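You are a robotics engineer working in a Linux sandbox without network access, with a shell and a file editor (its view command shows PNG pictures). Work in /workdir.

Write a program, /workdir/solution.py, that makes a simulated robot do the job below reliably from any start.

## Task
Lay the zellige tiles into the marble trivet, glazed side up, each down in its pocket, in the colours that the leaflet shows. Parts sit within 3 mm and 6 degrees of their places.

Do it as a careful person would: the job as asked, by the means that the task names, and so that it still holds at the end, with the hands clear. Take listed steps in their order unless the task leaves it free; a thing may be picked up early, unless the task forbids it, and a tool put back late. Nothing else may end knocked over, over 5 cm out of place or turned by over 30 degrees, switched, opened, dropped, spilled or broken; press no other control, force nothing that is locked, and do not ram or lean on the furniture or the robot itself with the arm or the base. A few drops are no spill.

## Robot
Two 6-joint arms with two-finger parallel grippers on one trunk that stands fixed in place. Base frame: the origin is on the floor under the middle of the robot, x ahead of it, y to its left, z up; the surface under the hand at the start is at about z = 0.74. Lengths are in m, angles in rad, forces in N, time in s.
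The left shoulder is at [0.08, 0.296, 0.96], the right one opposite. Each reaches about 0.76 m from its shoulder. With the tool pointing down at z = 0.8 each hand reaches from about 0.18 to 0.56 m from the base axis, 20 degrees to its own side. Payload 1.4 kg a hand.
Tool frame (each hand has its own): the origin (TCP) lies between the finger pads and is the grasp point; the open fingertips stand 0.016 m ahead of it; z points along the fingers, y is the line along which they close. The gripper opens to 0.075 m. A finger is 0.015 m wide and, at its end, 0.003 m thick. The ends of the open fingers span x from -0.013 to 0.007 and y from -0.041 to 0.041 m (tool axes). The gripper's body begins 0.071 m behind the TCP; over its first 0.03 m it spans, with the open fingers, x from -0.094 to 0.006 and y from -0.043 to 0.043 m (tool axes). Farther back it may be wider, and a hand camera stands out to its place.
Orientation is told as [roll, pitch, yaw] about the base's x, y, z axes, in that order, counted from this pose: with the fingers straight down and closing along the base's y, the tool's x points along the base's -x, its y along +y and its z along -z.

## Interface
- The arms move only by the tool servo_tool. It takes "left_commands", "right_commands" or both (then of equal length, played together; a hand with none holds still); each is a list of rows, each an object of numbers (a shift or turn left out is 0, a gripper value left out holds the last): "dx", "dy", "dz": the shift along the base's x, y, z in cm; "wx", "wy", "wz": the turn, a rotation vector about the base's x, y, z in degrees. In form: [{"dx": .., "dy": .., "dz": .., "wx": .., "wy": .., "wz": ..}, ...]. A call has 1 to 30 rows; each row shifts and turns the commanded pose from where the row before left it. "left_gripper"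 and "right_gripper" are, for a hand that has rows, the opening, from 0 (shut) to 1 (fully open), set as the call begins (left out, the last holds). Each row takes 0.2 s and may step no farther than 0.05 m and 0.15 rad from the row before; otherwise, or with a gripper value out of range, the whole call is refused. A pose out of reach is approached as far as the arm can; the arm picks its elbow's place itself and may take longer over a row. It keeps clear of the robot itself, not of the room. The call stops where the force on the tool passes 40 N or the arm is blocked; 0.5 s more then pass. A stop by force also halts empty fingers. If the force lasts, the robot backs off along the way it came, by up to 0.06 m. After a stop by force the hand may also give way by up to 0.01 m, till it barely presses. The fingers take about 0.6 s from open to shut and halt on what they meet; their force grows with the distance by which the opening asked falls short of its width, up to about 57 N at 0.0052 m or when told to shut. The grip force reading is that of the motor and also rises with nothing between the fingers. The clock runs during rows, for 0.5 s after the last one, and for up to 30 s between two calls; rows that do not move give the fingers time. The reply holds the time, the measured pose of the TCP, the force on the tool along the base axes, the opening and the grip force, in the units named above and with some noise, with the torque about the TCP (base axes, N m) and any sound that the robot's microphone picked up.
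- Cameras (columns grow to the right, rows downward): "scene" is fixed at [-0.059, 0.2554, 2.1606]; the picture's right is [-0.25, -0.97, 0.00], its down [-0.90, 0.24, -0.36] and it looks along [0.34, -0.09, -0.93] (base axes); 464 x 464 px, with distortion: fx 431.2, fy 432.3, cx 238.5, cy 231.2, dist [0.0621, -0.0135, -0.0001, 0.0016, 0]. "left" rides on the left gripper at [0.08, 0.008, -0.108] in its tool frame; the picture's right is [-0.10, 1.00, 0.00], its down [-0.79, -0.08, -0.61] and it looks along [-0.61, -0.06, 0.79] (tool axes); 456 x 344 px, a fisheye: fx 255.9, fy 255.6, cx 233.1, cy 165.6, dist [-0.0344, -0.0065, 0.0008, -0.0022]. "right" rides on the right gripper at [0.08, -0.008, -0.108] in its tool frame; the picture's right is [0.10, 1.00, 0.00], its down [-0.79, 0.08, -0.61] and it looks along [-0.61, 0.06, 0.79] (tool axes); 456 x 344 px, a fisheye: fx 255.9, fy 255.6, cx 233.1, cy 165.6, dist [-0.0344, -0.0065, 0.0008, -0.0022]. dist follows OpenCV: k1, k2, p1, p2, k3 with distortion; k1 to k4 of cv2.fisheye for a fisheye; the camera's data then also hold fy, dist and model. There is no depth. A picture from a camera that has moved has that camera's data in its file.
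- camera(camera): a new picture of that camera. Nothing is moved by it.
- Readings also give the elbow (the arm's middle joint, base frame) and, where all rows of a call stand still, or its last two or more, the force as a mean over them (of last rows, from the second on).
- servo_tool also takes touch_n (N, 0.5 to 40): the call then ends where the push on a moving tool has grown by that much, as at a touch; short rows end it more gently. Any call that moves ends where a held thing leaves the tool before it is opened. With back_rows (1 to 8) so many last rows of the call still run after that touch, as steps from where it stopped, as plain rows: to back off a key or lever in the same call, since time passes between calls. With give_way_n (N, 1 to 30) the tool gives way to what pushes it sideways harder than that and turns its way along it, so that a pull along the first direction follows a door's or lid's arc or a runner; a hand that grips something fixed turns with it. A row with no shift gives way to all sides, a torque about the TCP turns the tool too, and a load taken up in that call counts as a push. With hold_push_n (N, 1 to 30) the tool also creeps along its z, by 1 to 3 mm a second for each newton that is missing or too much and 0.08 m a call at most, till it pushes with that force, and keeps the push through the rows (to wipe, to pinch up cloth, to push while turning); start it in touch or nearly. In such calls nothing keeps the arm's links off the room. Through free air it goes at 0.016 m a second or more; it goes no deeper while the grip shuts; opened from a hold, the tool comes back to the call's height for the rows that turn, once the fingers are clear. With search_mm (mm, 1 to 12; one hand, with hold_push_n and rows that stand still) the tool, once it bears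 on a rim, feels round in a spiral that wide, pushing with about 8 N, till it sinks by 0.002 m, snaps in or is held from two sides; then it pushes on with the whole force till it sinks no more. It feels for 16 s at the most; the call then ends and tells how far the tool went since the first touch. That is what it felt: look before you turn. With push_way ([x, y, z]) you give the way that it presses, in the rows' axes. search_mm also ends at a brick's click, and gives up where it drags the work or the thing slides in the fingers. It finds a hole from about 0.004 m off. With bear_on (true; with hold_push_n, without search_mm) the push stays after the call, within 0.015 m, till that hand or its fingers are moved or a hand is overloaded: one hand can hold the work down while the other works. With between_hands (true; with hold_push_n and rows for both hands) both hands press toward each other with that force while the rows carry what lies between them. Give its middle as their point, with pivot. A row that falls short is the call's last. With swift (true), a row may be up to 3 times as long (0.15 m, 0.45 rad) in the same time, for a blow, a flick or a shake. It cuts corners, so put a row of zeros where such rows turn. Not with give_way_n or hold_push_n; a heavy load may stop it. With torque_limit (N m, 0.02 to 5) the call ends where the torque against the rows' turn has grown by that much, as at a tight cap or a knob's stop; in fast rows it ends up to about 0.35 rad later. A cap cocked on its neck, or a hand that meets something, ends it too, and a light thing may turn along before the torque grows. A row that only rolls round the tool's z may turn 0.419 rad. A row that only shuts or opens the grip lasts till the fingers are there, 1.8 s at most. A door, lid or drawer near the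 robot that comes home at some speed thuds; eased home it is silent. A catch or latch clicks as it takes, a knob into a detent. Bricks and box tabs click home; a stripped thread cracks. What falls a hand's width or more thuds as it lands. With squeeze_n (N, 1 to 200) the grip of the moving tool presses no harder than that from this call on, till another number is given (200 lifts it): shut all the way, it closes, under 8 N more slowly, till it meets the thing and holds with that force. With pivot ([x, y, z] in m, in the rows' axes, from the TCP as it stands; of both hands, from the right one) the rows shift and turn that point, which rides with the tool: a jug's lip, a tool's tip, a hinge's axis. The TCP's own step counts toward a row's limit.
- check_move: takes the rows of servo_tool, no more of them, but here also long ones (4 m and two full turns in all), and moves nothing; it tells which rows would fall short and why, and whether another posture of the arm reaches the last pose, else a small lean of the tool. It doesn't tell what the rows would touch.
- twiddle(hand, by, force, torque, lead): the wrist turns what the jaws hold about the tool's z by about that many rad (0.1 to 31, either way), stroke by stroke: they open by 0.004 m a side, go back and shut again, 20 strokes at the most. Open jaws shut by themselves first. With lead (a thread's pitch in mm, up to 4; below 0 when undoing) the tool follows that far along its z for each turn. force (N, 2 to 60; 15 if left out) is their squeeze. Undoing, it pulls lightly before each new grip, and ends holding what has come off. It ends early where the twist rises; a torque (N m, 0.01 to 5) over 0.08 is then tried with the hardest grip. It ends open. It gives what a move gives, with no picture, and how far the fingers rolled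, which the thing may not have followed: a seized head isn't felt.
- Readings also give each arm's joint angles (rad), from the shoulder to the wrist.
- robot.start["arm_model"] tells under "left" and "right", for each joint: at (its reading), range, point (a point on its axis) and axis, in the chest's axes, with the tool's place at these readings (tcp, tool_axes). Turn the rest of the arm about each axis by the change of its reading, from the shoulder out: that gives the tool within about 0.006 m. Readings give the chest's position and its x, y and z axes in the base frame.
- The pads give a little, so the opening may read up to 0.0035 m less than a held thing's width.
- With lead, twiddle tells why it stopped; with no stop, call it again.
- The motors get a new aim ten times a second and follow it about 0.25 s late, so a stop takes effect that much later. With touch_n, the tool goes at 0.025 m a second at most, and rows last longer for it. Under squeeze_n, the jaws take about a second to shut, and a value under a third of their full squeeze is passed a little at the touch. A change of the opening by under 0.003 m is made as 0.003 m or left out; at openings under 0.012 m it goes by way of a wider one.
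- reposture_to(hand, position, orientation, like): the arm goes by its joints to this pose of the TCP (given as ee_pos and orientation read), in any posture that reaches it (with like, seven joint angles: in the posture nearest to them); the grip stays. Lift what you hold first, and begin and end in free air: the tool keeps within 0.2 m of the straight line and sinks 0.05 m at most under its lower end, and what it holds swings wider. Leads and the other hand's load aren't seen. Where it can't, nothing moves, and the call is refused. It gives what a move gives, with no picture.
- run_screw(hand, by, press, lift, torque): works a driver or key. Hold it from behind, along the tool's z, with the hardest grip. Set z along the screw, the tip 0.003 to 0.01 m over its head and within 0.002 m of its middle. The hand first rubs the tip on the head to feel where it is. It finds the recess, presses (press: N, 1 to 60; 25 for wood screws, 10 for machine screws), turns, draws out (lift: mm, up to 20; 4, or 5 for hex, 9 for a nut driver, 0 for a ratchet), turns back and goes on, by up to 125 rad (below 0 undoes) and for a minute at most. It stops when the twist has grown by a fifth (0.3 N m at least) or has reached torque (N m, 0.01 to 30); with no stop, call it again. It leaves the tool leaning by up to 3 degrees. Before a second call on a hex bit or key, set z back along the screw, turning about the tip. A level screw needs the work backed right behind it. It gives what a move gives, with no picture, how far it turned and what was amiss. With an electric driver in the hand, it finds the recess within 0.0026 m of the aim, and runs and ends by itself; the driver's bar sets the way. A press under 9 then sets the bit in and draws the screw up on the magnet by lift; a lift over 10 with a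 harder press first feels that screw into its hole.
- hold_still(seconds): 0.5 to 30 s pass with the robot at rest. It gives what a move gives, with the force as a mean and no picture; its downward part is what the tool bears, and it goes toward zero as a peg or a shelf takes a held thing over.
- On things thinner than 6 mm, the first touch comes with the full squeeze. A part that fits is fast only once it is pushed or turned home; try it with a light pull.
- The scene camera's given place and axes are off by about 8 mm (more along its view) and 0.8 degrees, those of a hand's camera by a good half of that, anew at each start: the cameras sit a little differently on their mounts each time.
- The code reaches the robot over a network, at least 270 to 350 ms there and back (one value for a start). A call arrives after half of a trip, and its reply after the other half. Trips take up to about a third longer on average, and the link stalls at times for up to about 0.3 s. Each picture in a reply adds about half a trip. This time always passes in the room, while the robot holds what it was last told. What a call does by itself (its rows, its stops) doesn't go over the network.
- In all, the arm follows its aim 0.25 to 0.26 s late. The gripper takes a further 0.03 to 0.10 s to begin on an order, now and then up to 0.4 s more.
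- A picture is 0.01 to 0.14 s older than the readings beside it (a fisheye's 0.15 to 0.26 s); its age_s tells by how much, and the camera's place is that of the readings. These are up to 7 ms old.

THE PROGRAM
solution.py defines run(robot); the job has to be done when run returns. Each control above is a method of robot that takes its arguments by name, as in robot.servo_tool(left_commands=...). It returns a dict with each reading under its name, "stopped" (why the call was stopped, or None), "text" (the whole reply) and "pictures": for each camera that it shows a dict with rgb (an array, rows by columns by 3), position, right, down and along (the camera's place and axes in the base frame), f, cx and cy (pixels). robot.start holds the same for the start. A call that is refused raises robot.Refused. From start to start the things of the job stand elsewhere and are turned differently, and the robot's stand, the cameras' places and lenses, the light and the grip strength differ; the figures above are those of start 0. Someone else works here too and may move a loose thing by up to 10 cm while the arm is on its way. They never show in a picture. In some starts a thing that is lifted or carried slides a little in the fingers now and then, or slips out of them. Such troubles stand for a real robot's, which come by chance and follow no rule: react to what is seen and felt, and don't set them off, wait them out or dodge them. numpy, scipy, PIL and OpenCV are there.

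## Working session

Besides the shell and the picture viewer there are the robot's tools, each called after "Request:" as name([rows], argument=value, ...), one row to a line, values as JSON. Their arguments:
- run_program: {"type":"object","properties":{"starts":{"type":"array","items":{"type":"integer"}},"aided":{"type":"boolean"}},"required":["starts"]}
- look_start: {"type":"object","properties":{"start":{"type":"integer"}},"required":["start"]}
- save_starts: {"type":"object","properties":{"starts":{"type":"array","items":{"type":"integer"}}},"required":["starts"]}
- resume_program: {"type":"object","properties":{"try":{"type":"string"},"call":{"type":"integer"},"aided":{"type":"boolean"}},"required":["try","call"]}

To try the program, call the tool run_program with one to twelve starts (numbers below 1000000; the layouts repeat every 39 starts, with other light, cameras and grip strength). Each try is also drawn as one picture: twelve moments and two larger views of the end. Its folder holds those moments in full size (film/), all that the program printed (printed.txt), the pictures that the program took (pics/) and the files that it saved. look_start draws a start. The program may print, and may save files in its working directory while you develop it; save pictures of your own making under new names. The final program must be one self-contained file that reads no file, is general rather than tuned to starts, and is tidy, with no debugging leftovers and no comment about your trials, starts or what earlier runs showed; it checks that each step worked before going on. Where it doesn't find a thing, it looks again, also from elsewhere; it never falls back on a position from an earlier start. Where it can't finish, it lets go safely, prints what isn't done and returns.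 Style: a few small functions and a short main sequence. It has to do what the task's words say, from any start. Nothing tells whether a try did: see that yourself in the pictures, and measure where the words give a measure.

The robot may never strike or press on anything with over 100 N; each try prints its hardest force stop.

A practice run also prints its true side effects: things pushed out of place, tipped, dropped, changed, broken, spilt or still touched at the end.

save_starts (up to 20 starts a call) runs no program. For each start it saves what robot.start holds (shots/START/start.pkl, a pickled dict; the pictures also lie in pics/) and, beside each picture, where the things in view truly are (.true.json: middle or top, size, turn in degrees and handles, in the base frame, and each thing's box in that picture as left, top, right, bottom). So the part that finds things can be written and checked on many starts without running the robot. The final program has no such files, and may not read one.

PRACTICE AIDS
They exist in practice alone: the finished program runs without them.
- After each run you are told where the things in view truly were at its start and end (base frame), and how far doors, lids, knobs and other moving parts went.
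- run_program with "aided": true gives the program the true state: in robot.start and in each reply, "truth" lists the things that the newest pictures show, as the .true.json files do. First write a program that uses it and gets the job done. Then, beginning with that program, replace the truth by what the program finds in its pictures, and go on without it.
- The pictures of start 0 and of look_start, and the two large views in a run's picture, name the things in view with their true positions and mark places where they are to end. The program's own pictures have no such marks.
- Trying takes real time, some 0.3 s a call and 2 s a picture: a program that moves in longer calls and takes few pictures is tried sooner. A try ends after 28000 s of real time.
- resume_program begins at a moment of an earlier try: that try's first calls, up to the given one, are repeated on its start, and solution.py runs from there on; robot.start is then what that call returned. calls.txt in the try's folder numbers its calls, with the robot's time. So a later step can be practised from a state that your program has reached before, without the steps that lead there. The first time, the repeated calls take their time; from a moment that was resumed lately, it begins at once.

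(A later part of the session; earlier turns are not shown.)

```bash
cd /workdir; cat src/a_geometry.py src/b_vision.py
```

```text
"""Lays the zellige tiles into the marble trivet, step by step as the leaflet shows."""
import collections
import contextlib
import functools
import itertools

import cv2
import numpy as np
from scipy.optimize import least_squares, linear_sum_assignment
from scipy.spatial.transform import Rotation

MM = 1e-3
DEG = np.pi / 180


# ---------------------------------------------------------------- poses (4 x 4 matrices)

def pose(position=(0, 0, 0), turn=(0, 0, 0)):
    """A pose from a position and a rotation vector or matrix."""
    T = np.eye(4)
    T[:3, :3] = turn if np.shape(turn) == (3, 3) else cv2.Rodrigues(np.array(turn, float))[0]
    T[:3, 3] = position
    return T


def level(position, yaw):
    return pose(position, (0, 0, yaw))


def inv(T):
    return pose(-T[:3, :3].T @ T[:3, 3], T[:3, :3].T)


def apply(T, points):
    return np.asarray(points) @ T[:3, :3].T + T[:3, 3]


def shifted(T, x=0.0, y=0.0, z=0.0):
    return pose((x, y, z)) @ T


def stepped(T, step):
    """T shifted by step[:3] and turned about its origin by step[3:], both in the outer axes."""
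    return pose(T[:3, 3] + step[:3], pose(turn=step[3:])[:3, :3] @ T[:3, :3])


def step_to(A, B):
    return np.r_[B[:3, 3] - A[:3, 3], Rotation.from_matrix(B[:3, :3] @ A[:3, :3].T).as_rotvec()]


def yaw_of(T):
    return np.arctan2(T[1, 0], T[0, 0])


def tilt_of(T):
    return np.arccos(np.clip(T[2, 2], -1, 1))


def apart(A, B):
    return np.hypot(*(A[:2, 3] - B[:2, 3]))


def wrap(angle, period=2 * np.pi):
    return (angle + period / 2) % period - period / 2


DOWN = pose(turn=np.diag([-1.0, 1.0, -1.0]))


def tool_pose(position, yaw=0.0, lean=0.0, side=0.0):
    """Fingers down; they lean forward about the closing line and sideways across it."""
    return level(position, yaw) @ pose(turn=(0, -lean, 0)) @ pose(turn=(side, 0, 0)) @ DOWN


# ---------------------------------------------------------------- the arm's links

UPPER_ARM, FOREARM, FOREARM_BEND = 0.264, np.hypot(0.245, 0.06), np.arctan2(0.06, 0.245)
WRIST, TCP_AHEAD, TCP_ASIDE = 0.074, 0.1663, 0.044


def joints_for(side, T):
    """Joint angles (in one sense for both arms) for a tool pose, and the reach left over in m."""
    centre = T[:3, 3] - TCP_AHEAD * T[:3, 2] - TCP_ASIDE * T[:3, 0] - (0.06, 0.3 * side, 0.96)
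    swing = np.arctan2(centre[1], centre[0])
    c, s = np.cos(swing), np.sin(swing)
    x, _, z = (np.array([[c, s, 0], [-s, c, 0], [0, 0, 1]]) @ T[:3, :3]).T
    pitch = np.arctan2(z[0], z[2]) % (2 * np.pi)
    out = np.hypot(centre[0], centre[1]) - 0.02 - WRIST * np.sin(pitch)
    up = centre[2] - WRIST * np.cos(pitch)
    span = np.hypot(out, up)
    elbow = np.arccos(np.clip((span**2 - UPPER_ARM**2 - FOREARM**2) / (2 * UPPER_ARM * FOREARM), -1, 1))
    shoulder = np.arctan2(out, up) - np.arctan2(FOREARM * np.sin(elbow), UPPER_ARM + FOREARM * np.cos(elbow))
    elbow += FOREARM_BEND
    c, s = np.cos(pitch), np.sin(pitch)
    roll = np.arctan2(x[1] * (s * z[0] + c * z[2]) - z[1] * (s * x[0] + c * x[2]), c * x[0] - s * x[2])
    angles = np.array([swing, shoulder, elbow, pitch - shoulder - elbow, np.arcsin(np.clip(z[1], -1, 1)), roll])
    return angles, UPPER_ARM + FOREARM - span


def tool_for(side, q):
    T = level((0.06, 0.3 * side, 0.96), q[0]) @ pose((0.02, 0, 0), (0, q[1], 0))
    T = T @ pose((0, 0, UPPER_ARM), (0, q[2], 0)) @ pose((-0.06, 0, 0.245), (0, q[3], 0))
    return T @ pose((0, 0, WRIST), (-q[4], 0, 0)) @ pose(turn=(0, 0, q[5])) @ pose((TCP_ASIDE, 0, TCP_AHEAD))


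# ---------------------------------------------------------------- the trivet and its tiles

TABLE_Z, TRIVET_Z = 0.74, 0.76
THICK, PROUD = 17 * MM, 9.5 * MM  # a tile's height, and how far it stands out when it is laid
# The lines round a tile, as inset and depth: its top, the end of the glaze, where the foot draws in, its bottom.
PROFILE = np.array([(0.45, 0), (0, 9.4), (0, 12.5), (3.1, 17)]) * MM


def star(tip):
    angles = np.arange(16) * np.pi / 8
    return np.c_[np.cos(angles), np.sin(angles)] * np.tile([tip, 0.7654 * tip], 8)[:, None]


def grown(polygon, by):
    """An anticlockwise polygon with each side moved outward."""
    along = np.roll(polygon, -1, 0) - polygon
    out = along[:, ::-1] * (1, -1) / np.linalg.norm(along, axis=1)[:, None]
    before = np.roll(out, 1, 0)
    return polygon + by * (out + before) / (1 + (out * before).sum(1))[:, None]


def lifted(polygon, z=0.0):
    return np.c_[polygon, np.full(len(polygon), z)]


OUTLINE = {"large star": star(27 * MM), "small star": star(20 * MM),
           "petal": np.array([(34, 0), (16, 15), (-16, 15), (-34, 0), (-16, -15), (16, -15)]) * MM,
           "diamond": np.array([(27, 0), (0, 17), (-27, 0), (0, -17)]) * MM}
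SYMMETRY = {"large star": np.pi / 4, "small star": np.pi / 4, "petal": np.pi, "diamond": np.pi}
# A tile that lies upside down counts as a shape of its own, whose face is the bare foot.
SHAPES, OVER = list(OUTLINE), pose((0, 0, -THICK), (np.pi, 0, 0))
for table in OUTLINE, SYMMETRY:
    table.update({"overturned " + shape: table[shape] for shape in SHAPES})
RIM = np.array([(185, 50), (97, 138), (-97, 138), (-185, 50), (-185, -50), (-97, -138), (97, -138), (185, -50)]) * MM

# The leaflet's steps: shape, colour, and the pockets' distance from the middle and angles from the long axis.
LEAFLET = [("large star", "red", 0.0, [0]),
           ("petal", "blue", 64 * MM, [22.5, 112.5, 202.5, 292.5]),
           ("petal", "green", 64 * MM, [67.5, 157.5, 247.5, 337.5]),
           ("diamond", "yellow", 99 * MM, [0, 90, 180, 270]),
           ("diamond", "black", 99 * MM, [45, 135, 225, 315]),
           ("small star", "red", 154 * MM, [0, 180])]


class Tile:
    """Its pose is that of the middle of its face, with x along its length."""

    def __init__(self, shape, colour, T):
        self.shape, self.colour, self.pose = shape, colour, T
        self.kind, self.name, self.studied = (shape, colour), f"{colour} {shape}", False


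class Pocket:
    """Its seat is the pose of its tile in the frame of the trivet's top."""

    def __init__(self, shape, colour, radius, angle):
        self.shape, self.colour, self.kind, self.filled = shape, colour, (shape, colour), False
        self.name = f"{colour} {shape} at {angle} degrees"
        self.seat = level((0, 0, PROUD), angle * DEG) @ pose((radius, 0, 0))
        self.outline = apply(self.seat, lifted(grown(OUTLINE[shape], 0.42 * MM), -PROUD))


def alike(shape, T):
    """All poses in which a tile looks as it does at T."""
    return [T @ level((0, 0, 0), yaw) for yaw in np.arange(0, 6.2, SYMMETRY[shape])]


def facing_as(trivet, other):
    """Of the two poses in which the trivet looks the same, the one that is turned more like the other."""
    return trivet @ level((0, 0, 0), np.pi * round((yaw_of(other) - yaw_of(trivet)) / np.pi))


def outside(trivet, points):
    """How far points lie outside the rim of the trivet."""
    outward = (np.roll(RIM, -1, 0) - RIM)[:, ::-1] * (1, -1)
    return ((apply(inv(trivet), points)[..., :2] @ outward.T - (RIM * outward).sum(1)) / np.hypot(*outward.T)).max(-1)


def all_pockets():
    return [Pocket(shape, colour, radius, a) for shape, colour, radius, angles in LEAFLET for a in angles]


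# ---------------------------------------------------------------- pictures and edge fitting

class View:
    """One picture, with the pose of its camera."""

    def __init__(self, picture, white=(255, 255, 255)):
        self.lens = picture
        rgb = cv2.GaussianBlur(np.asarray(picture["rgb"], np.float32), (0, 0), 0.6)
        self.rgb, self.grey = rgb / np.float32(white), rgb.mean(2)
        u, _, v = np.linalg.svd(np.array([picture["right"], picture["down"], picture["along"]], float).T)
        self.camera = pose(picture["position"], u @ v)
        self.free = np.zeros(self.grey.shape, np.uint8)
        self.free[2:-2, 2:-2] = 1
        slopes = cv2.Scharr(logs_of(self.rgb), -1, 1, 0) / 32 + 1j * cv2.Scharr(logs_of(self.rgb), -1, 0, 1) / 32
        grain = -(slopes**2).sum(2) / ((abs(slopes) ** 2).sum(2) + 0.035**2)
        self.grain = np.float32(np.dstack([grain.real, grain.imag]))  # edges as doubled angles; strong ones of length 1

    def pixels(self, points):
        x, y, z = np.moveaxis((points - self.camera[:3, 3]) @ self.camera[:3, :3], -1, 0)
        k, r = self.lens["dist"], np.hypot(x, y) + 1e-12
        a = np.minimum(np.arctan2(r, z), 1.3)
        scale = a * (1 + a**2 * (k[0] + a**2 * (k[1] + a**2 * (k[2] + a**2 * k[3])))) / r
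        return np.stack([self.lens["f"] * x * scale + self.lens["cx"], self.lens["fy"] * y * scale + self.lens["cy"]], -1)

    def shows(self, uv):
        return sample(self.free, uv, cv2.INTER_NEAREST) > 0

    def hide(self, corners):
        """Marks the pixels that a convex body covers."""
        cv2.fillConvexPoly(self.free, cv2.convexHull(np.round(16 * self.pixels(corners)).astype(np.int32)), 0, shift=4)

    def from_above(self, image, points):
        """The image laid out on a grid of points, and which of them it shows."""
        uv = self.pixels(points)
        return sample(image, uv), self.shows(uv)


def sample(image, uv, how=cv2.INTER_LINEAR):
    values = cv2.remap(image, np.float32(uv).reshape(-1, uv.shape[-2], 2), None, how)
    return values.reshape(uv.shape[:-1] + image.shape[2:])


def logs_of(rgb):
    return np.log(rgb + 0.07)


def edge_points(start, end, outward, spacing):
    """Rows of point, direction and outward direction along a straight edge."""
    start, end = np.asarray(start, float), np.asarray(end, float)
    length = np.linalg.norm(end - start)
    return [(p, (end - start) / length, outward) for p in np.linspace(start, end, max(3, int(length / spacing) + 2))[1:-1]]


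def polygon_edges(polygon, spacing):
    return np.array([row for a, b in zip(polygon, np.roll(polygon, -1, 0))
                     for row in edge_points(a, b, np.cross(b - a, (0, 0, 1)) / np.linalg.norm(b - a), spacing)])


def moved_edges(edges, T):
    return edges @ T[:3, :3].T + [T[:3, 3], (0, 0, 0), (0, 0, 0)]


def edges_in_picture(view, edges, T):
    """Pixels and outward normals of the edges of a thing at pose T."""
    uv, ahead, outside = (view.pixels(apply(T, edges[:, 0] + 1e-4 * d)) for d in (0, edges[:, 1], edges[:, 2]))
    normal = (ahead - uv)[:, ::-1] * (1, -1)
    normal *= (np.sign((normal * (outside - uv)).sum(1)) / np.linalg.norm(normal, axis=1))[:, None]
    return uv, normal


def across(uv, normal, reach):
    """Pixels in half steps along each normal, a little beyond reach to either side."""
    return uv[..., None, :] + normal[:, None] * np.arange(-reach - 1, reach + 1.01, 0.5)[:, None]


def peak(rise, reach):
    """Where each row of rises, taken across an edge, has its peak; and how high that is."""
    best = rise[:, 1:-1].argmax(1) + 1
    a, b, c = (rise[np.arange(len(rise)), best + k] for k in (-1, 0, 1))
    offset = (best - 1) / 2 - reach + 0.25 * (a - c) / np.minimum(a - 2 * b + c, -1e-6)
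    return offset.clip(-reach - 1, reach + 1), np.where((b >= a) & (b >= c), b, 0)


def match_edges(view, edges, T, reach):
    """Points at which the picture brightens outward within reach, with pixels and normals; and how many are in view."""
    uv, normal = edges_in_picture(view, edges, T)
    visible = view.shows(uv + 2 * normal) & view.shows(uv - 2 * normal)
    grey = sample(view.grey, across(uv, normal, reach))
    offset, rise = peak(grey[:, 2:] - grey[:, :-2], reach)
    found = visible & (rise > 3)
    return view, edges[found, 0], (uv + normal * offset[:, None])[found], normal[found], visible.sum()


def fit_edges(match, T, reaches, prior=lambda T: []):
    """Refines a pose on the edges that match(T, reach) finds; prior(T) gives further residuals.

    Returns the pose and the share of the edges in view that fit."""
    for reach in reaches:
        matches = match(T, reach)
        count = sum(len(points) for _, points, *_ in matches)
        if count < 10:
            return T, 0.0

        def misses(T):
            return np.concatenate([((view.pixels(apply(T, points)) - goal) * normal).sum(1)
                                   for view, points, goal, normal, _ in matches] + [prior(T)])

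        miss = misses(T)
        slopes = np.array([misses(stepped(T, d)) - miss for d in 1e-5 * np.eye(6)]).T / 1e-5
        step = np.zeros(6)
        for _ in range(4):
            weight = 1 / (1 + ((miss + slopes @ step) / (0.25 * reach)) ** 2)
            weight[count:] = 1
            step = -np.linalg.solve(slopes.T * weight @ slopes + np.eye(6), slopes.T * weight @ miss)
        T = stepped(T, step)
    return T, np.sum(1 / (1 + (misses(T)[:count] / (0.55 * reach)) ** 4)) / sum(shown for *_, shown in matches)


def near_to(T, shift, turn):
    """A prior that keeps a pose near T: so much shift or turn (base axes) counts as one pixel."""
    scale = np.r_[np.broadcast_to(shift, 3), np.broadcast_to(turn, 3)]
    return lambda P: step_to(T, P) / scale


def upright(T, height):
    """A prior that keeps the tilt of T, and its height more or less."""
    return near_to(T, (5 * MM, 5 * MM, height), (0.05 * DEG, 0.05 * DEG, 10 * DEG))


# ---------------------------------------------------------------- the hand in its own camera

def nominal_mount(side):
    along = np.array([-0.6096, -0.0592 * side, 0.7905])
    right = np.cross(along, (0, 0, 1))
    right /= np.linalg.norm(right)
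    return pose((0.08, 0.008 * side, -0.108), np.array([right, np.cross(along, right), along]).T)


FINGER_BACK = np.array([(7.35, 2.6, 11.7), (8.2, 6.55, -14.2), (8.7, 18.5, -44.3)]) * MM
FINGER_PAD = np.array([(-21.2, 0.26, -4.3), (-52.0, 2.2, -39.3)]) * MM
FINGER_END = np.array([(6.7, 0.2, 14.7), (6.7, 2.2, 14.7)]) * MM


def finger_edges(opening):
    rows = (edge_points(*FINGER_BACK[:2], (0, 1, 0), 3 * MM) + edge_points(*FINGER_BACK[1:], (0, 1, 0), 2 * MM)
            + edge_points(*FINGER_PAD, (0, -1, 0), 2.5 * MM) + edge_points(*FINGER_END, (0, 0, 1), 0.5 * MM))
    edges = np.array(rows)
    edges[:, 0, 1] += opening / 2
    return np.r_[edges, edges * (1, -1, 1)]


def find_mount(view, side, opening):
    """The camera's true pose on the hand, from the outline of the fingers; and how well that fits."""
    edges, tool = finger_edges(opening), view.camera @ inv(nominal_mount(side))
    _, normal = edges_in_picture(view, edges, tool)
    steps = np.arange(-14, 14.1) * MM
    shifts = np.array(list(itertools.product(steps[2:-2], steps[2:-2], steps[::2]))) @ view.camera[:3, :3].T
    uv = view.pixels(apply(tool, edges[:, 0]) + shifts[:, None])
    contrast = np.log((sample(view.grey, uv + 2 * normal) + 10) / (sample(view.grey, uv - 2 * normal) + 10))
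    guess = shifted(tool, *shifts[contrast.clip(-0.5, 0.7).mean(1).argmax()])
    tool, share = fit_edges(lambda T, reach: [match_edges(view, edges, T, reach)], guess, (3, 2, 1.5, 1.5),
                            near_to(tool, 1, DEG))
    return inv(tool) @ view.camera, share


def hide_hand(view, tool, opening):
    finger = np.array([(8, -0.7, 16), (8, 3.4, 16), (-7, -0.7, 16), (-7, 3.4, 16), (8.5, 7.3, -14), (-30, 0, -14)]) * MM
    root = np.array([(8.5, 7.3, -14), (-30, 0, -14), (8.5, 0, -14), (9, 22, -44), (-58, 1.5, -44), (9, 1, -44)]) * MM
    base = np.array([(9, 22, -44), (-58, 1.5, -44), (9, 1, -44), (9, 30, -62), (9, 0, -62), (-80, 2, -62)]) * MM
    parts = [(part + (0, opening / 2, 0)) * (1, s, 1) for part in (finger, root, base) for s in (1, -1)]
    parts.append(np.array([(x, y, z) for x in (9, -90) for y in np.linspace(-48, 48, 7) for z in (-62, -90)]) * MM)
    parts.append(np.array([(x, y, z) for x in (9, -5) for y in np.linspace(-55, 55, 7) for z in (-55, -62)]) * MM)
    for part in parts:
        view.hide(apply(tool, part))
    rows, columns = np.indices(view.free.shape)
    view.free[(np.hypot(columns - view.lens["cx"], rows - view.lens["cy"]) > 0.97 * view.lens["f"]) | (rows > 290)] = 0
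```

```bash
cd /workdir; cat src/c_find.py src/d_arm.py
```

```text
# ---------------------------------------------------------------- finding tiles

WORKTOP = (0.16, 0.78, -0.74, 0.76)
# For each glaze and the bare clay, the mix of log red, green and blue that is lower on it than around it.
CONTRAST = {"red": (-1, 1, 0), "blue": (1, 0, -1), "green": (1, -1, 0), "yellow": (0, -1, 1), "black": (1, 0, 0),
            "bare": (-1, 1, 0)}
KINDS = [(shape, colour) for shape, colour, _, _ in LEAFLET] + [("overturned " + shape, "bare") for shape in SHAPES]
TILE_LINES = {shape: [polygon_edges(lifted(grown(outline, -inset), -depth), 3 * MM) for inset, depth in PROFILE]
              for shape, outline in OUTLINE.items()}
TILTS = [tilt * DEG * np.array([0, 0, 0, np.cos(way), np.sin(way), 0]) for tilt, count in ((11, 6), (22, 12), (33, 16))
         for way in np.arange(count) * 2 * np.pi / count]


def lines_in_sight(view, shape, T, foot=True):
    """Those of a tile's edges that the camera sees."""
    if shape not in SHAPES:
        return moved_edges(lines_in_sight(view, shape.removeprefix("overturned "), T @ OVER), OVER)
    top, glaze, waist, bottom = TILE_LINES[shape]
    eye = apply(inv(T), view.camera[:3, 3])

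    def facing(edges, slope=0.0):
        rays = eye - edges[:, 0]
        share = (rays * (edges[:, 2] - (0, 0, slope))).sum(1) / np.linalg.norm(rays, axis=1)
        if "star" not in shape or eye[2] < 30 * MM:
            return share
        x, y, _ = (edges[:, 0] - 0.6 * rays * edges[:, 0, 2:] / rays[:, 2:]).T
        behind = np.hypot(x, y) * np.cos(abs(wrap(np.arctan2(y, x), np.pi / 4)) - np.pi / 4) < 0.73 * OUTLINE[shape][0, 0]
        return np.where(behind, 0, share)

    side, slope, below = facing(waist), facing(waist, 0.7), eye[2] < -THICK
    return np.concatenate([top[(eye[2] > 0) | (facing(top) > 0)], glaze[facing(glaze) > 0.12],
                           waist[foot & ((side > 0.4) & (slope < 0) | below & (side < 0) & (slope > 0))],
                           bottom[foot & (below | (facing(bottom, 0.7) > 0))]])


def line_match(view, shape, T, foot=True, grain=None, shifts=np.zeros((1, 2))):
    """The length of a tile's edges in the picture, and how much of it the picture bears out at each of some shifts."""
    edges = lines_in_sight(view, shape, T, foot)
    uv, ahead = view.pixels(apply(T, np.array([edges[:, 0], edges[:, 0] + 3 * MM * edges[:, 1]])))
    way = (ahead - uv) @ (1, 1j) * view.shows(uv) + 1e-9
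    seen, wanted = sample(view.grain if grain is None else grain, uv + shifts[:, None]), way**2 / abs(way)
    return abs(way).sum(), seen[..., 0] @ wanted.real + seen[..., 1] @ wanted.imag


def match_tile(view, shape, T, reach, foot=True):
    """As match_edges, for changes of colour of any kind."""
    edges = lines_in_sight(view, shape, T, foot)
    uv, normal = edges_in_picture(view, edges, T)
    along = 1.5 * normal[:, None, ::-1] * (1, -1)
    logs = logs_of(sum(sample(view.rgb, across(uv, normal, reach) + k * along) for k in (-1, 0, 1)) / 3)
    offset, change = peak(np.linalg.norm(logs[:, 2:] - logs[:, :-2], axis=2), reach)
    visible = view.shows(uv + 2 * normal) & view.shows(uv - 2 * normal)
    found = visible & (change > 0.03)
    return view, edges[found, 0], (uv + normal * offset[:, None])[found], normal[found], visible.sum()


def search_tile(view, shape, guesses, reach, prior, foot=True, tries=3):
    """Shifts each guess by up to reach pixels to where it fits best, and refines the best ones, held by prior(guess).

    Returns the best pose, how much speaks for it, and how clearly its edges show (0 to 1)."""
    shifts, grain = np.mgrid[-reach:reach + 1:2, -reach:reach + 1:2].reshape(2, -1).T, cv2.GaussianBlur(view.grain, (0, 0), 1.2)
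    starts, fits = [], []
    for T in guesses:
        length, shown = line_match(view, shape, T, foot, grain, shifts)
        uv = view.pixels(T[:3, 3] + [(0, 0, 0), (MM, 0, 0), (0, MM, 0)])
        starts.append((shown.max() - 0.3 * length, shifted(T, *MM * np.linalg.solve((uv[1:] - uv[0]).T, shifts[shown.argmax()]))))
    for _, T in sorted(starts, key=first, reverse=True)[:tries]:
        T, _ = fit_edges(lambda T, reach: [match_tile(view, shape, T, reach, foot)], T, (4, 3, 2, 1.5), prior(T))
        length, (shown,) = line_match(view, shape, T, foot)
        fits.append((T, shown - 0.3 * length, shown / length))
    return best_fit(fits)


def best_fit(fits):
    return max(fits, key=lambda fit: fit[1])


def first(row):
    return row[0]


def turned(T, by):
    return [T @ level((0, 0, 0), turn) for turn in (0, -by, by)]


def lying_fit(view, tile):
    """As search_tile, for a tile that lies level or leans on something."""
    guesses, ray = turned(level(tile.pose[:3, 3], yaw_of(tile.pose)), 10 * DEG), (view.camera - tile.pose)[:3, 3]
    flat = search_tile(view, tile.shape, guesses, 26, lambda T: upright(T, 4 * MM))
    guesses = [stepped(T, tilt) for T in guesses for tilt in TILTS]
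    tilted = search_tile(view, tile.shape, [T for T in guesses if T[:3, 2] @ ray > 0.25 * np.linalg.norm(ray)], 26,
                         lambda T: near_to(T, 4 * MM, 10 * DEG), tries=5)
    return tilted if tilted[1] > 1.04 * flat[1] and 6.5 * DEG < tilt_of(tilted[0]) < 45 * DEG else flat


def standing_fit(view, tile):
    """As search_tile, for a tile that stands on one of its sides."""
    hull = cv2.convexHull(np.float32(OUTLINE[tile.shape]))[:, 0]
    sides = {round(np.arctan2(y, x) / DEG) % round(SYMMETRY[tile.shape] / DEG) for x, y in np.roll(hull, -1, 0) - hull}
    guesses = [level(tile.pose[:3, 3], heading) @ pose(turn=(np.pi / 2, 0, 0)) @ level((0, 0, THICK / 2), -side * DEG)
               for side in sides for heading in np.arange(0, 360, 12) * DEG]
    T, support, clear = search_tile(view, tile.shape, guesses, 26, lambda T: upright(T, 2 * MM), tries=5)

    def unglazed(T):
        points, _, outward = np.moveaxis(TILE_LINES[tile.shape][0], 1, 0)
        band = points[(apply(inv(T), view.camera[:3, 3]) * outward).sum(1) > 30 * MM] - (0, 0, 3 * MM)
        return np.mean(logs_of(sample(view.rgb, view.pixels(apply(T, band)))) @ CONTRAST[tile.colour])

    return min(T, T @ OVER, key=unglazed), support, clear


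def close_fit(view, tile):
    """The pose of a tile from one slanting view, and how clearly it shows."""
    lying, standing = lying_fit(view, tile), standing_fit(view, tile)
    return (standing if standing[1] > 1.3 * lying[1] and standing[2] > 0.6 else lying)[::2]


def quality(view, points):
    """How much a view tells about level things at these points: most when they are near and right below."""
    rays = view.camera[:3, 3] - points
    length = np.linalg.norm(rays, axis=-1)
    return np.maximum(rays[..., 2] / length - 0.5, 0) / length**2


def best_views(views, point, count=3):
    ring = point + lifted(OUTLINE["large star"])
    worth = [quality(view, point) * view.shows(view.pixels(ring)).mean() ** 3 for view in views]
    return [views[k] for k in np.argsort(worth)[::-1][:count] if worth[k] >= 0.1 * max(worth)]


def worktop_grid(cell):
    x, y = np.meshgrid(np.arange(*WORKTOP[:2], cell), np.arange(*WORKTOP[2:], cell), indexing="ij")
    return np.stack([x, y, np.full_like(x, TRIVET_Z)], -1)


def glaze_spots(views, trivet, cell=2 * MM):
    """For each colour, the places that look like that glaze, the likeliest first."""
    grid, total, maps = worktop_grid(cell), 1e-3, dict.fromkeys(CONTRAST, 0)
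    grid[outside(trivet, grid) < 0, 2] += 15 * MM
    for view in views:
        logs, shown = view.from_above(logs_of(view.rgb), grid)
        r, g, b = np.moveaxis(logs, -1, 0)
        around = cv2.morphologyEx(np.where(shown, r, -3), cv2.MORPH_CLOSE, np.ones((25, 25)))
        margins = {"red": np.minimum(r - g - 0.5, b - g + 0.45), "blue": np.minimum(b - r - 0.25, b - g),
                   "green": np.minimum(g - r - 0.22, g - b), "yellow": np.minimum(g - b - 0.55, g - r + 0.5),
                   "black": np.minimum(around - r - 0.55, 0.3 - np.ptp(logs, axis=2)),
                   "bare": 2 * np.minimum(0.1 - abs(r - g - 0.32), 0.14 - abs(g - b - 0.26))}
        weight = shown * quality(view, grid)
        total = total + weight
        for colour, margin in margins.items():
            maps[colour] = maps[colour] + weight * np.clip(0.5 + margin / 0.2, 0, 1)
    spots = {}
    for colour, summed in maps.items():
        seen = cv2.GaussianBlur(summed / total, (0, 0), 8 * MM / cell)
        peaks = (seen > 0.2) & (seen == cv2.dilate(seen, np.ones((17, 17))))
        spots[colour] = grid[peaks][np.argsort(-seen[peaks])]
    return spots


def stands_out(view, tile):
    """How much more the tile's place looks like its glaze than a ring around it does."""
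    points, _, outward = np.moveaxis(TILE_LINES[tile.shape][0], 1, 0)
    inside, ring = (view.pixels(apply(tile.pose, p)) for p in (np.r_[0.8 * points, 0.45 * points], points + 10 * MM * outward))
    if view.shows(inside).mean() < 0.7 or view.shows(ring).mean() < 0.5:
        return 0
    inside, ring = (logs_of(sample(view.rgb, uv))[view.shows(uv)] @ CONTRAST[tile.colour] for uv in (inside, ring))
    return np.median(ring) - np.percentile(inside, 75)


def identify(views, colour, spot):
    """The tile of that colour that fits best at a spot if it lies level, and how sure that is."""
    finds = [(None, 0)]
    for view in views:
        fits = [(shape, *search_tile(view, shape, [level(spot, yaw) for yaw in np.arange(0, SYMMETRY[shape], 15 * DEG)], 10,
                                     lambda T: upright(T, MM), tries=2)) for shape, glaze in KINDS if glaze == colour]
        shape, T, _, clear = max(fits, key=lambda fit: fit[2])
        tile = Tile(shape, colour, T)
        finds.append((tile, max(clear, 0) * stands_out(view, tile)))
    return best_fit(finds)


# ---------------------------------------------------------------- finding the trivet

POCKET_EDGES = [polygon_edges(pocket.outline, 4 * MM) for pocket in all_pockets()]
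RIM_EDGES = polygon_edges(lifted(RIM), 8 * MM) * np.array([1, 1, -1])[:, None]


def fit_trivet(views, T, pockets, reaches, prior=lambda T: []):
    """The trivet's pose from its rim, its empty pockets and the tiles that lie in it."""
    rims = np.concatenate([RIM_EDGES] + [edges for edges, pocket in zip(POCKET_EDGES, pockets) if not pocket.filled])

    def laid(view, pocket, T, reach):
        _, points, goal, normal, shown = match_tile(view, pocket.shape, T @ pocket.seat, reach, foot=False)
        return view, apply(pocket.seat, points[::2]), goal[::2], normal[::2], shown / 2

    def match(T, reach):
        return [match_edges(view, rims, T, reach) for view in views] + [
            laid(view, pocket, T, reach) for view in views for pocket in pockets if pocket.filled]

    return fit_edges(match, T, reaches, prior)


def search_trivet(view, T, pockets):
    """The trivet's pose in one view, within some millimetres of T; and how well it fits."""
    lines = [moved_edges(TILE_LINES[p.shape][0], p.seat) if p.filled else edges for edges, p in zip(POCKET_EDGES, pockets)]
    points, along, _ = np.moveaxis(np.concatenate([RIM_EDGES] + lines), 1, 0)
    uv, ahead = view.pixels(apply(T, np.array([points, points + MM * along])))
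    way = ((ahead - uv) @ (1, 1j))[view.shows(uv)]
    shifts = np.mgrid[-7:7.1, -7:7.1, -4.5:4.6:1.5].reshape(3, -1).T * MM
    grain = cv2.GaussianBlur(view.grain, (0, 0), 1.5) * view.free[..., None]
    seen = sample(grain, view.pixels(apply(T, points[view.shows(uv)]) + shifts[:, None])) @ (1, 1j)
    guess = shifted(T, *shifts[(seen @ (abs(way) / way) ** 2).real.argmax()])
    return fit_trivet([view], guess, pockets, (5, 3.5, 2.5, 2), near_to(guess, 0.5 * MM, 0.05 * DEG))


def trivet_guesses(view, cell=2.5 * MM):
    """Poses at which the pattern of pockets, darker than the marble, matches the picture best."""
    grid = worktop_grid(cell)
    grey, shown = view.from_above(np.log(view.grey + 10), grid)
    shown = shown.astype(np.float32)
    mean = cv2.GaussianBlur(grey * shown, (0, 0), 6) / (cv2.GaussianBlur(shown, (0, 0), 6) + 1e-6)
    dark, half, found = np.clip(mean - grey, -0.2, 0.2) * shown, 72, []
    for yaw in np.arange(0, 45, 3) * DEG:
        pattern = np.zeros((2 * half + 1, 2 * half + 1), np.float32)
        for pocket in all_pockets()[:17]:
            corners = apply(level((0, 0, 0), yaw), pocket.outline)[:, 1::-1] / cell + half
            cv2.fillPoly(pattern, [np.round(16 * corners).astype(np.int32)], 1, shift=4)
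        score = cv2.filter2D(dark, -1, pattern - cv2.GaussianBlur(pattern, (0, 0), 6), borderType=cv2.BORDER_CONSTANT)
        found.append((level(grid.reshape(-1, 3)[score.argmax()], yaw), score.max()))
    return [best_fit(found)[0] @ level((0, 0, 0), k * np.pi / 4) for k in range(4)]


def find_trivet(view, pockets):
    """The trivet's pose and how well it fits, with no guess given."""
    return best_fit(fit_trivet([view], guess, pockets, (7, 5, 4, 3, 2, 1.5)) for guess in trivet_guesses(view))


def offset_in(view, pocket, trivet):
    """How far from its seat a pocket's tile shows in a view (of no matter how far away); infinite if it does not."""
    seat = trivet @ pocket.seat
    T, _, clear = search_tile(view, pocket.shape, [seat], 8, lambda T: upright(T, 0.05 * MM), foot=False)
    return apart(T, seat) + 0.02 * abs(wrap(yaw_of(T) - yaw_of(seat))) if clear > 0.35 else np.inf


def is_laid(view, pocket, trivet):
    return offset_in(view, pocket, trivet) < 3.5 * MM and stands_out(view, Tile(*pocket.kind, trivet @ pocket.seat)) > 0.2


# ---------------------------------------------------------------- moving the arms

FULL_OPENING = 75 * MM
LOWEST = np.array([-2.0, -1.5, 0.55, -1.4, -1.47, -1.9])
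HIGHEST = np.array([2.0, 2.0, 2.95, 1.4, 1.47, 1.9])
OVERRUN = np.array([0.04, 0.04, 0.15, 0.11, 0.04, 0.12])  # how far a correction may take the joints beyond these
TIP = np.array([0, 0, 16 * MM])
TRAVEL_Z = 0.805  # of the fingertips
CAMERA_BOX = np.array(list(itertools.product((0.06, 0.1), (-0.03, 0.03), (-0.125, -0.1))))
BODY_BOX = np.array(list(itertools.product((-0.094, 0.006), (-0.055, 0.055), (-0.15, -0.071))))
KNUCKLES = np.array([(x, y * s, z) for x, y, z in ((0.007, 0.05, -0.09), (0.007, 0.05, -0.045), (-0.085, 0.04, -0.071))
                     for s in (1, -1)])


class Trouble(Exception):
    """A step did not go as it should."""


def as_row(step):
    return dict(zip(("dx", "dy", "dz", "wx", "wy", "wz"), np.r_[step[:3] * 100, step[3:] / DEG].tolist()))


def lowest(tool):
    """The height of the lowest point of the hand, or of a tile in it."""
    return apply(tool, np.r_[CAMERA_BOX, BODY_BOX, TIP + lifted(OUTLINE["petal"], 8 * MM)])[:, 2].min()


def footing(side, errors):
    """The shift and tilt of an arm's foot."""
    foot = np.array([0.06, 0.3 * side, 0.96])
    return pose(foot + errors[6:9], (*errors[9:11], 0)) @ pose(-foot)


def true_tool(side, reading, errors):
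    """The tool's true pose, given the offsets of the six joints and of the arm's foot."""
    return footing(side, errors) @ tool_for(side, joints_for(side, reading)[0] + errors[:6])


class Arm:
    """One arm. Its poses are true ones; only what is read from and told to the robot is in the motors' terms."""

    def __init__(self, robot, name):
        self.robot, self.name, self.side = robot, name, 1 if name == "left" else -1
        self.errors = np.r_[np.zeros(9), 0.2 * DEG * self.side, -0.85 * DEG]
        self.mount, self.white = nominal_mount(self.side), np.full(3, 255.0)
        self.give = 0.7 * MM  # how much higher than read the fingers are when they bear on something
        self.parked = tool_pose((0.28, 0.38 * self.side, 0.94))
        self.read(robot.start)
        self.told, self.mishaps = self.reading.copy(), []

    def call(self, control, **arguments):
        try:
            return getattr(self.robot, control)(**arguments)
        except self.robot.Refused as refusal:
            raise Trouble(f"{control} was refused: {refusal}") from refusal

    def read(self, reply):
        turn = Rotation.from_euler("xyz", reply[self.name + "_orientation"]).as_matrix()
        self.reading = pose(reply[self.name + "_ee_pos"], turn) @ DOWN
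        self.opening = reply[self.name + "_width"]
        self.reply = reply

    @property
    def tool(self):
        return true_tool(self.side, self.reading, self.errors)

    @property
    def aim(self):
        return true_tool(self.side, self.told, self.errors)

    def joints(self, T):
        angles, spare = joints_for(self.side, inv(footing(self.side, self.errors)) @ T)
        return angles - self.errors[:6], spare

    def reaches(self, T):
        """Whether the joints allow a pose, with the hand clear of the robot's own body."""
        angles, spare = self.joints(T)
        if spare <= 0 or (angles < LOWEST).any() or (angles > HIGHEST).any():
            return False
        told = tool_for(self.side, angles)
        camera = apply(told, CAMERA_BOX)
        clears_foot = np.hypot(*(camera.mean(0)[:2] - (0.06, 0.3 * self.side))) > 0.1
        clears_shelf = (camera[:, 0].min() > 0.177 or camera[:, 2].min() > 0.86) and apply(told, KNUCKLES)[:, 0].min() > 0.168
        return clears_foot and clears_shelf

    def heading_to(self, point):
        return np.arctan2(point[1] - 0.3 * self.side, point[0] - 0.06)

    def shyness(self, T):
        """About how often something has gone wrong in a pose like this."""
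        return sum(np.exp(-np.sum((step_to(P, T) / np.repeat([0.05, 0.4], 3)) ** 2)) for P in self.mishaps)

    def overstretch(self, T):
        return max(0, LOWEST[2] - OVERRUN[2] - self.joints(T)[0][2])

    def in_motor_terms(self, T):
        angles = self.joints(T)[0] + self.overstretch(T) * np.array([0, -0.5, 1, -0.5, 0, 0])
        return tool_for(self.side, np.clip(angles, LOWEST - OVERRUN, HIGHEST + OVERRUN))

    def reset(self, T):
        """Goes to a pose whatever the arm was told before."""
        self.told = self.in_motor_terms(T)
        angles = Rotation.from_matrix((self.told @ DOWN)[:3, :3]).as_euler("xyz")
        self.read(self.call("reposture_to", hand=self.name, position=self.told[:3, 3].tolist(), orientation=angles.tolist()))

    def line(self, T, pace=30 * MM):
        aim = self.aim
        step = step_to(aim, T)
        count = int(max(np.linalg.norm(step[:3]) / pace, np.linalg.norm(step[3:]) / 0.12)) + 1
        return [stepped(aim, step * (k + 1) / count) for k in range(count)]

    def arc(self, T):
        """A way on which the joints turn evenly, but which neither sags nor swings out to the back."""
        aim = self.aim
        start, end = joints_for(self.side, aim)[0], joints_for(self.side, T)[0]
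        count = int(max(abs(end - start).sum() / 0.13, 1.3 * len(self.line(T))))
        path = []
        for s in np.arange(1, count + 1) / count:
            P = tool_for(self.side, (1 - s) * start + s * end)
            back = (1 - s) * aim[0, 3] + s * T[0, 3] - min(0.05, apart(aim, T) / 4) * np.sin(np.pi * s)
            low = (1 - s) * lowest(aim) + s * lowest(T)
            path.append(shifted(P, x=min(0, max(back, 0.42) - P[0, 3]), z=max(0, low - lowest(P))))
        return path

    def follow(self, path, rest=0, **options):
        for k in range(0, max(len(path), 1), 24):
            play({self: path[k:k + 24]}, rest * (k + 24 >= len(path)), **options)

    def aim_for(self, T):
        """The aim that makes up for how far the tool stands off its present one."""
        return stepped(self.aim, step_to(self.tool, T))

    def steer(self, T, rest=1, **options):
        self.follow(self.line(self.aim_for(T), 6 * MM), rest, **options)

    def approach(self, T):
        """Bobs up and comes down to a pose: on a like way the joints' friction acts alike."""
        aim = self.aim_for(T)
        self.follow(self.line(shifted(aim, z=10 * MM)) + [shifted(aim, z=z * MM) for z in (16, 16, 12, 8, 4, 0)], rest=1)

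    def push_down(self, rows=10, force=6):
        """Sinks till the tool bears on something."""
        self.follow([], rest=rows, hold_push_n=force, push_way=[0, 0, -1])
        self.told[2, 3] = self.reading[2, 3] - force * 0.6 * MM

    def rise(self, height=TRAVEL_Z, **options):
        """Goes straight up till the fingertips are at that height."""
        aim = self.aim
        self.follow(self.line(shifted(aim, z=max(0, height - apply(aim, TIP)[2])), 15 * MM), **options)

    def retreat(self):
        """Goes up and toward the middle of its reach, also from where the way straight up is barred."""
        with contextlib.suppress(Trouble):
            self.rise()
        way = (0.4, 0.3 * self.side) - self.tool[:2, 3]
        goal = shifted(self.tool, *way / max(1, np.hypot(*way) / 0.06), max(0, 0.85 - apply(self.tool, TIP)[2]))
        with contextlib.suppress(Trouble):
            self.follow(self.line(self.aim_for(goal), 15 * MM), rest=2)
        self.reset(goal)

    def travel(self, T, rest=4, **options):
        """Goes to a pose over the top of whatever lies on the table."""
        if self.overstretch(T):
            raise Trouble(f"the {self.name} hand does not reach that far")
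        if apply(self.tool, TIP)[2] < TRAVEL_Z - 8 * MM:
            self.rise()
        above = shifted(T, z=max(0, TRAVEL_Z - apply(T, TIP)[2]))
        self.follow(self.arc(above) + [shifted(T, z=(above - T)[2, 3] * s) for s in (0.5, 0)], rest, **options)
        if np.linalg.norm(step_to(self.tool, T)[:3]) > 20 * MM:
            raise Trouble(f"the {self.name} hand did not get where it was sent")

    def park(self):
        if apart(self.aim, self.parked) > 0.02:
            self.travel(self.parked, rest=0)

    def look(self):
        view = View(self.call("camera", camera=self.name)["pictures"][self.name], self.white)
        view.camera, view.reading, view.opening = self.tool @ self.mount, self.reading, self.opening
        hide_hand(view, self.tool, self.opening)
        return view


def one_row(start, end):
    """As far as a row gets from one pose toward another."""
    step = step_to(start, end)
    return stepped(start, step / max(1, np.linalg.norm(step[:3]) / 0.049, np.linalg.norm(step[3:]) / 0.148))


def play(paths, rest=0, opening=None, **options):
    """Runs paths of equal length, one for each arm, and lets the arms settle for some rows."""
    ways = {arm: list(itertools.accumulate(map(arm.in_motor_terms, path), one_row, initial=arm.told))
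            for arm, path in paths.items()}
    for arm, way in ways.items():
        options[arm.name + "_commands"] = [as_row(step_to(a, b)) for a, b in zip(way, way[1:])] + [{"dx": 0.0}] * rest
        if opening is not None:
            options[arm.name + "_gripper"] = float(np.clip(opening / FULL_OPENING, 0, 1))
    reply = arm.call("servo_tool", **options)
    stopped = reply["stopped"] or next((line for line in reply["text"].splitlines() if "out of reach" in line), None)
    for arm, way in ways.items():
        arm.read(reply)
        arm.told = arm.reading.copy() if stopped else way[-1]
    if stopped:
        raise Trouble(stopped)


# ---------------------------------------------------------------- calibrating on the trivet

def viewpoints(arm, spot, count):
    """Reachable poses, as unlike each other as can be, from which the camera sees a spot."""
    ahead = arm.heading_to(spot)
    poses = [level((*spot[:2], z), ahead + turn * DEG) @ pose((-back, 0, 0)) @ tool_pose((0, 0, 0), aside * DEG, lean * DEG)
             for z in (0.85, 0.9) for back in (0.03, 0.08, 0.14, 0.2) for turn in (0, -35, 35, -70, 70)
             for aside in (0, -25, 25) for lean in (0, 15, 30)]
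    seen = [apply(inv(T @ arm.mount), spot) for T in poses]
    poses = [T for T, (x, y, z) in zip(poses, seen) if -0.5 < y / z < 0 and abs(x / z) < 0.45
             and arm.reaches(T) and abs(arm.joints(T)[0][5]) < 1.7 and arm.shyness(T) < 0.5]
    if len(poses) < count:
        raise Trouble(f"the {arm.name} hand cannot get a view of the trivet")
    angles, chosen = np.array([arm.joints(T)[0] for T in poses]), [0]
    while len(chosen) < count:
        chosen.append(np.linalg.norm(angles[:, None] - angles[chosen], axis=2).min(1).argmax())
    return [poses[k] for k in sorted(chosen, key=lambda k: angles[k, 5])]


def calibrate(sightings, trivet):
    """Sets the arms' errors so that all sightings (reading, trivet's pose from the tool) agree; returns its pose."""
    usual = np.array([np.r_[arm.errors, 0, 0] for arm in sightings])
    spread = np.array([2 * DEG] * 6 + [6 * MM, 6 * MM, 3 * MM] + [0.3 * DEG] * 2 + [0.4 * DEG] * 2)

    def unpack(p):
        return level((*p[:2], TRIVET_Z), p[2]), zip(sightings, usual + p[3:].reshape(usual.shape) * spread)

    def misses(p):
        T, arms = unpack(p)
        found = [step_to(T, true_tool(arm.side, reading, e) @ pose(turn=(*e[11:], 0)) @ seen)
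                 for arm, e in arms for reading, seen in sightings[arm]]
        return np.r_[np.ravel(np.divide(found, [MM] * 3 + [0.15 * DEG] * 3)), p[3:]]

    fit = least_squares(misses, np.r_[trivet[:2, 3], yaw_of(trivet), np.zeros(usual.size)], loss="soft_l1", f_scale=2)
    if np.percentile(abs(fit.fun), 95) > 4:
        raise Trouble("the views of the trivet do not agree")
    trivet, arms = unpack(fit.x)
    for arm, e in arms:
        arm.errors, arm.mount = e[:11], pose(turn=(*e[11:], 0)) @ arm.mount
    return trivet


def study_trivet(arm, trivet):
    """Looks at the trivet from several sides: finds the camera's mount and white, and returns the sightings."""
    views = []
    for T in viewpoints(arm, trivet[:3, 3], 6):
        arm.travel(T, rest=5, opening=45 * MM)
        views.append(arm.look())
    mounts = sorted((find_mount(view, arm.side, view.opening) for view in views), key=lambda fit: -fit[1])[:3]
    arm.mount = stepped(arm.mount, np.median([step_to(arm.mount, mount) for mount, _ in mounts], 0))
    sightings, whites = [], []
    for view in views:
        T, share = find_trivet(view, all_pockets())
        T = facing_as(T, trivet)
        if share > 0.65 and abs(wrap(yaw_of(trivet) - yaw_of(T))) < 15 * DEG:
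            sightings.append((view.reading, arm.mount @ inv(view.camera) @ T))
            uv = view.pixels(apply(T, RIM_EDGES[:, 0] * 0.93))
            whites += list(sample(view.rgb, uv)[view.shows(uv)])
    if len(sightings) < 3:
        raise Trouble(f"the {arm.name} hand does not see the trivet well")
    arm.white = arm.white * np.median(whites, 0)
    return sightings
```

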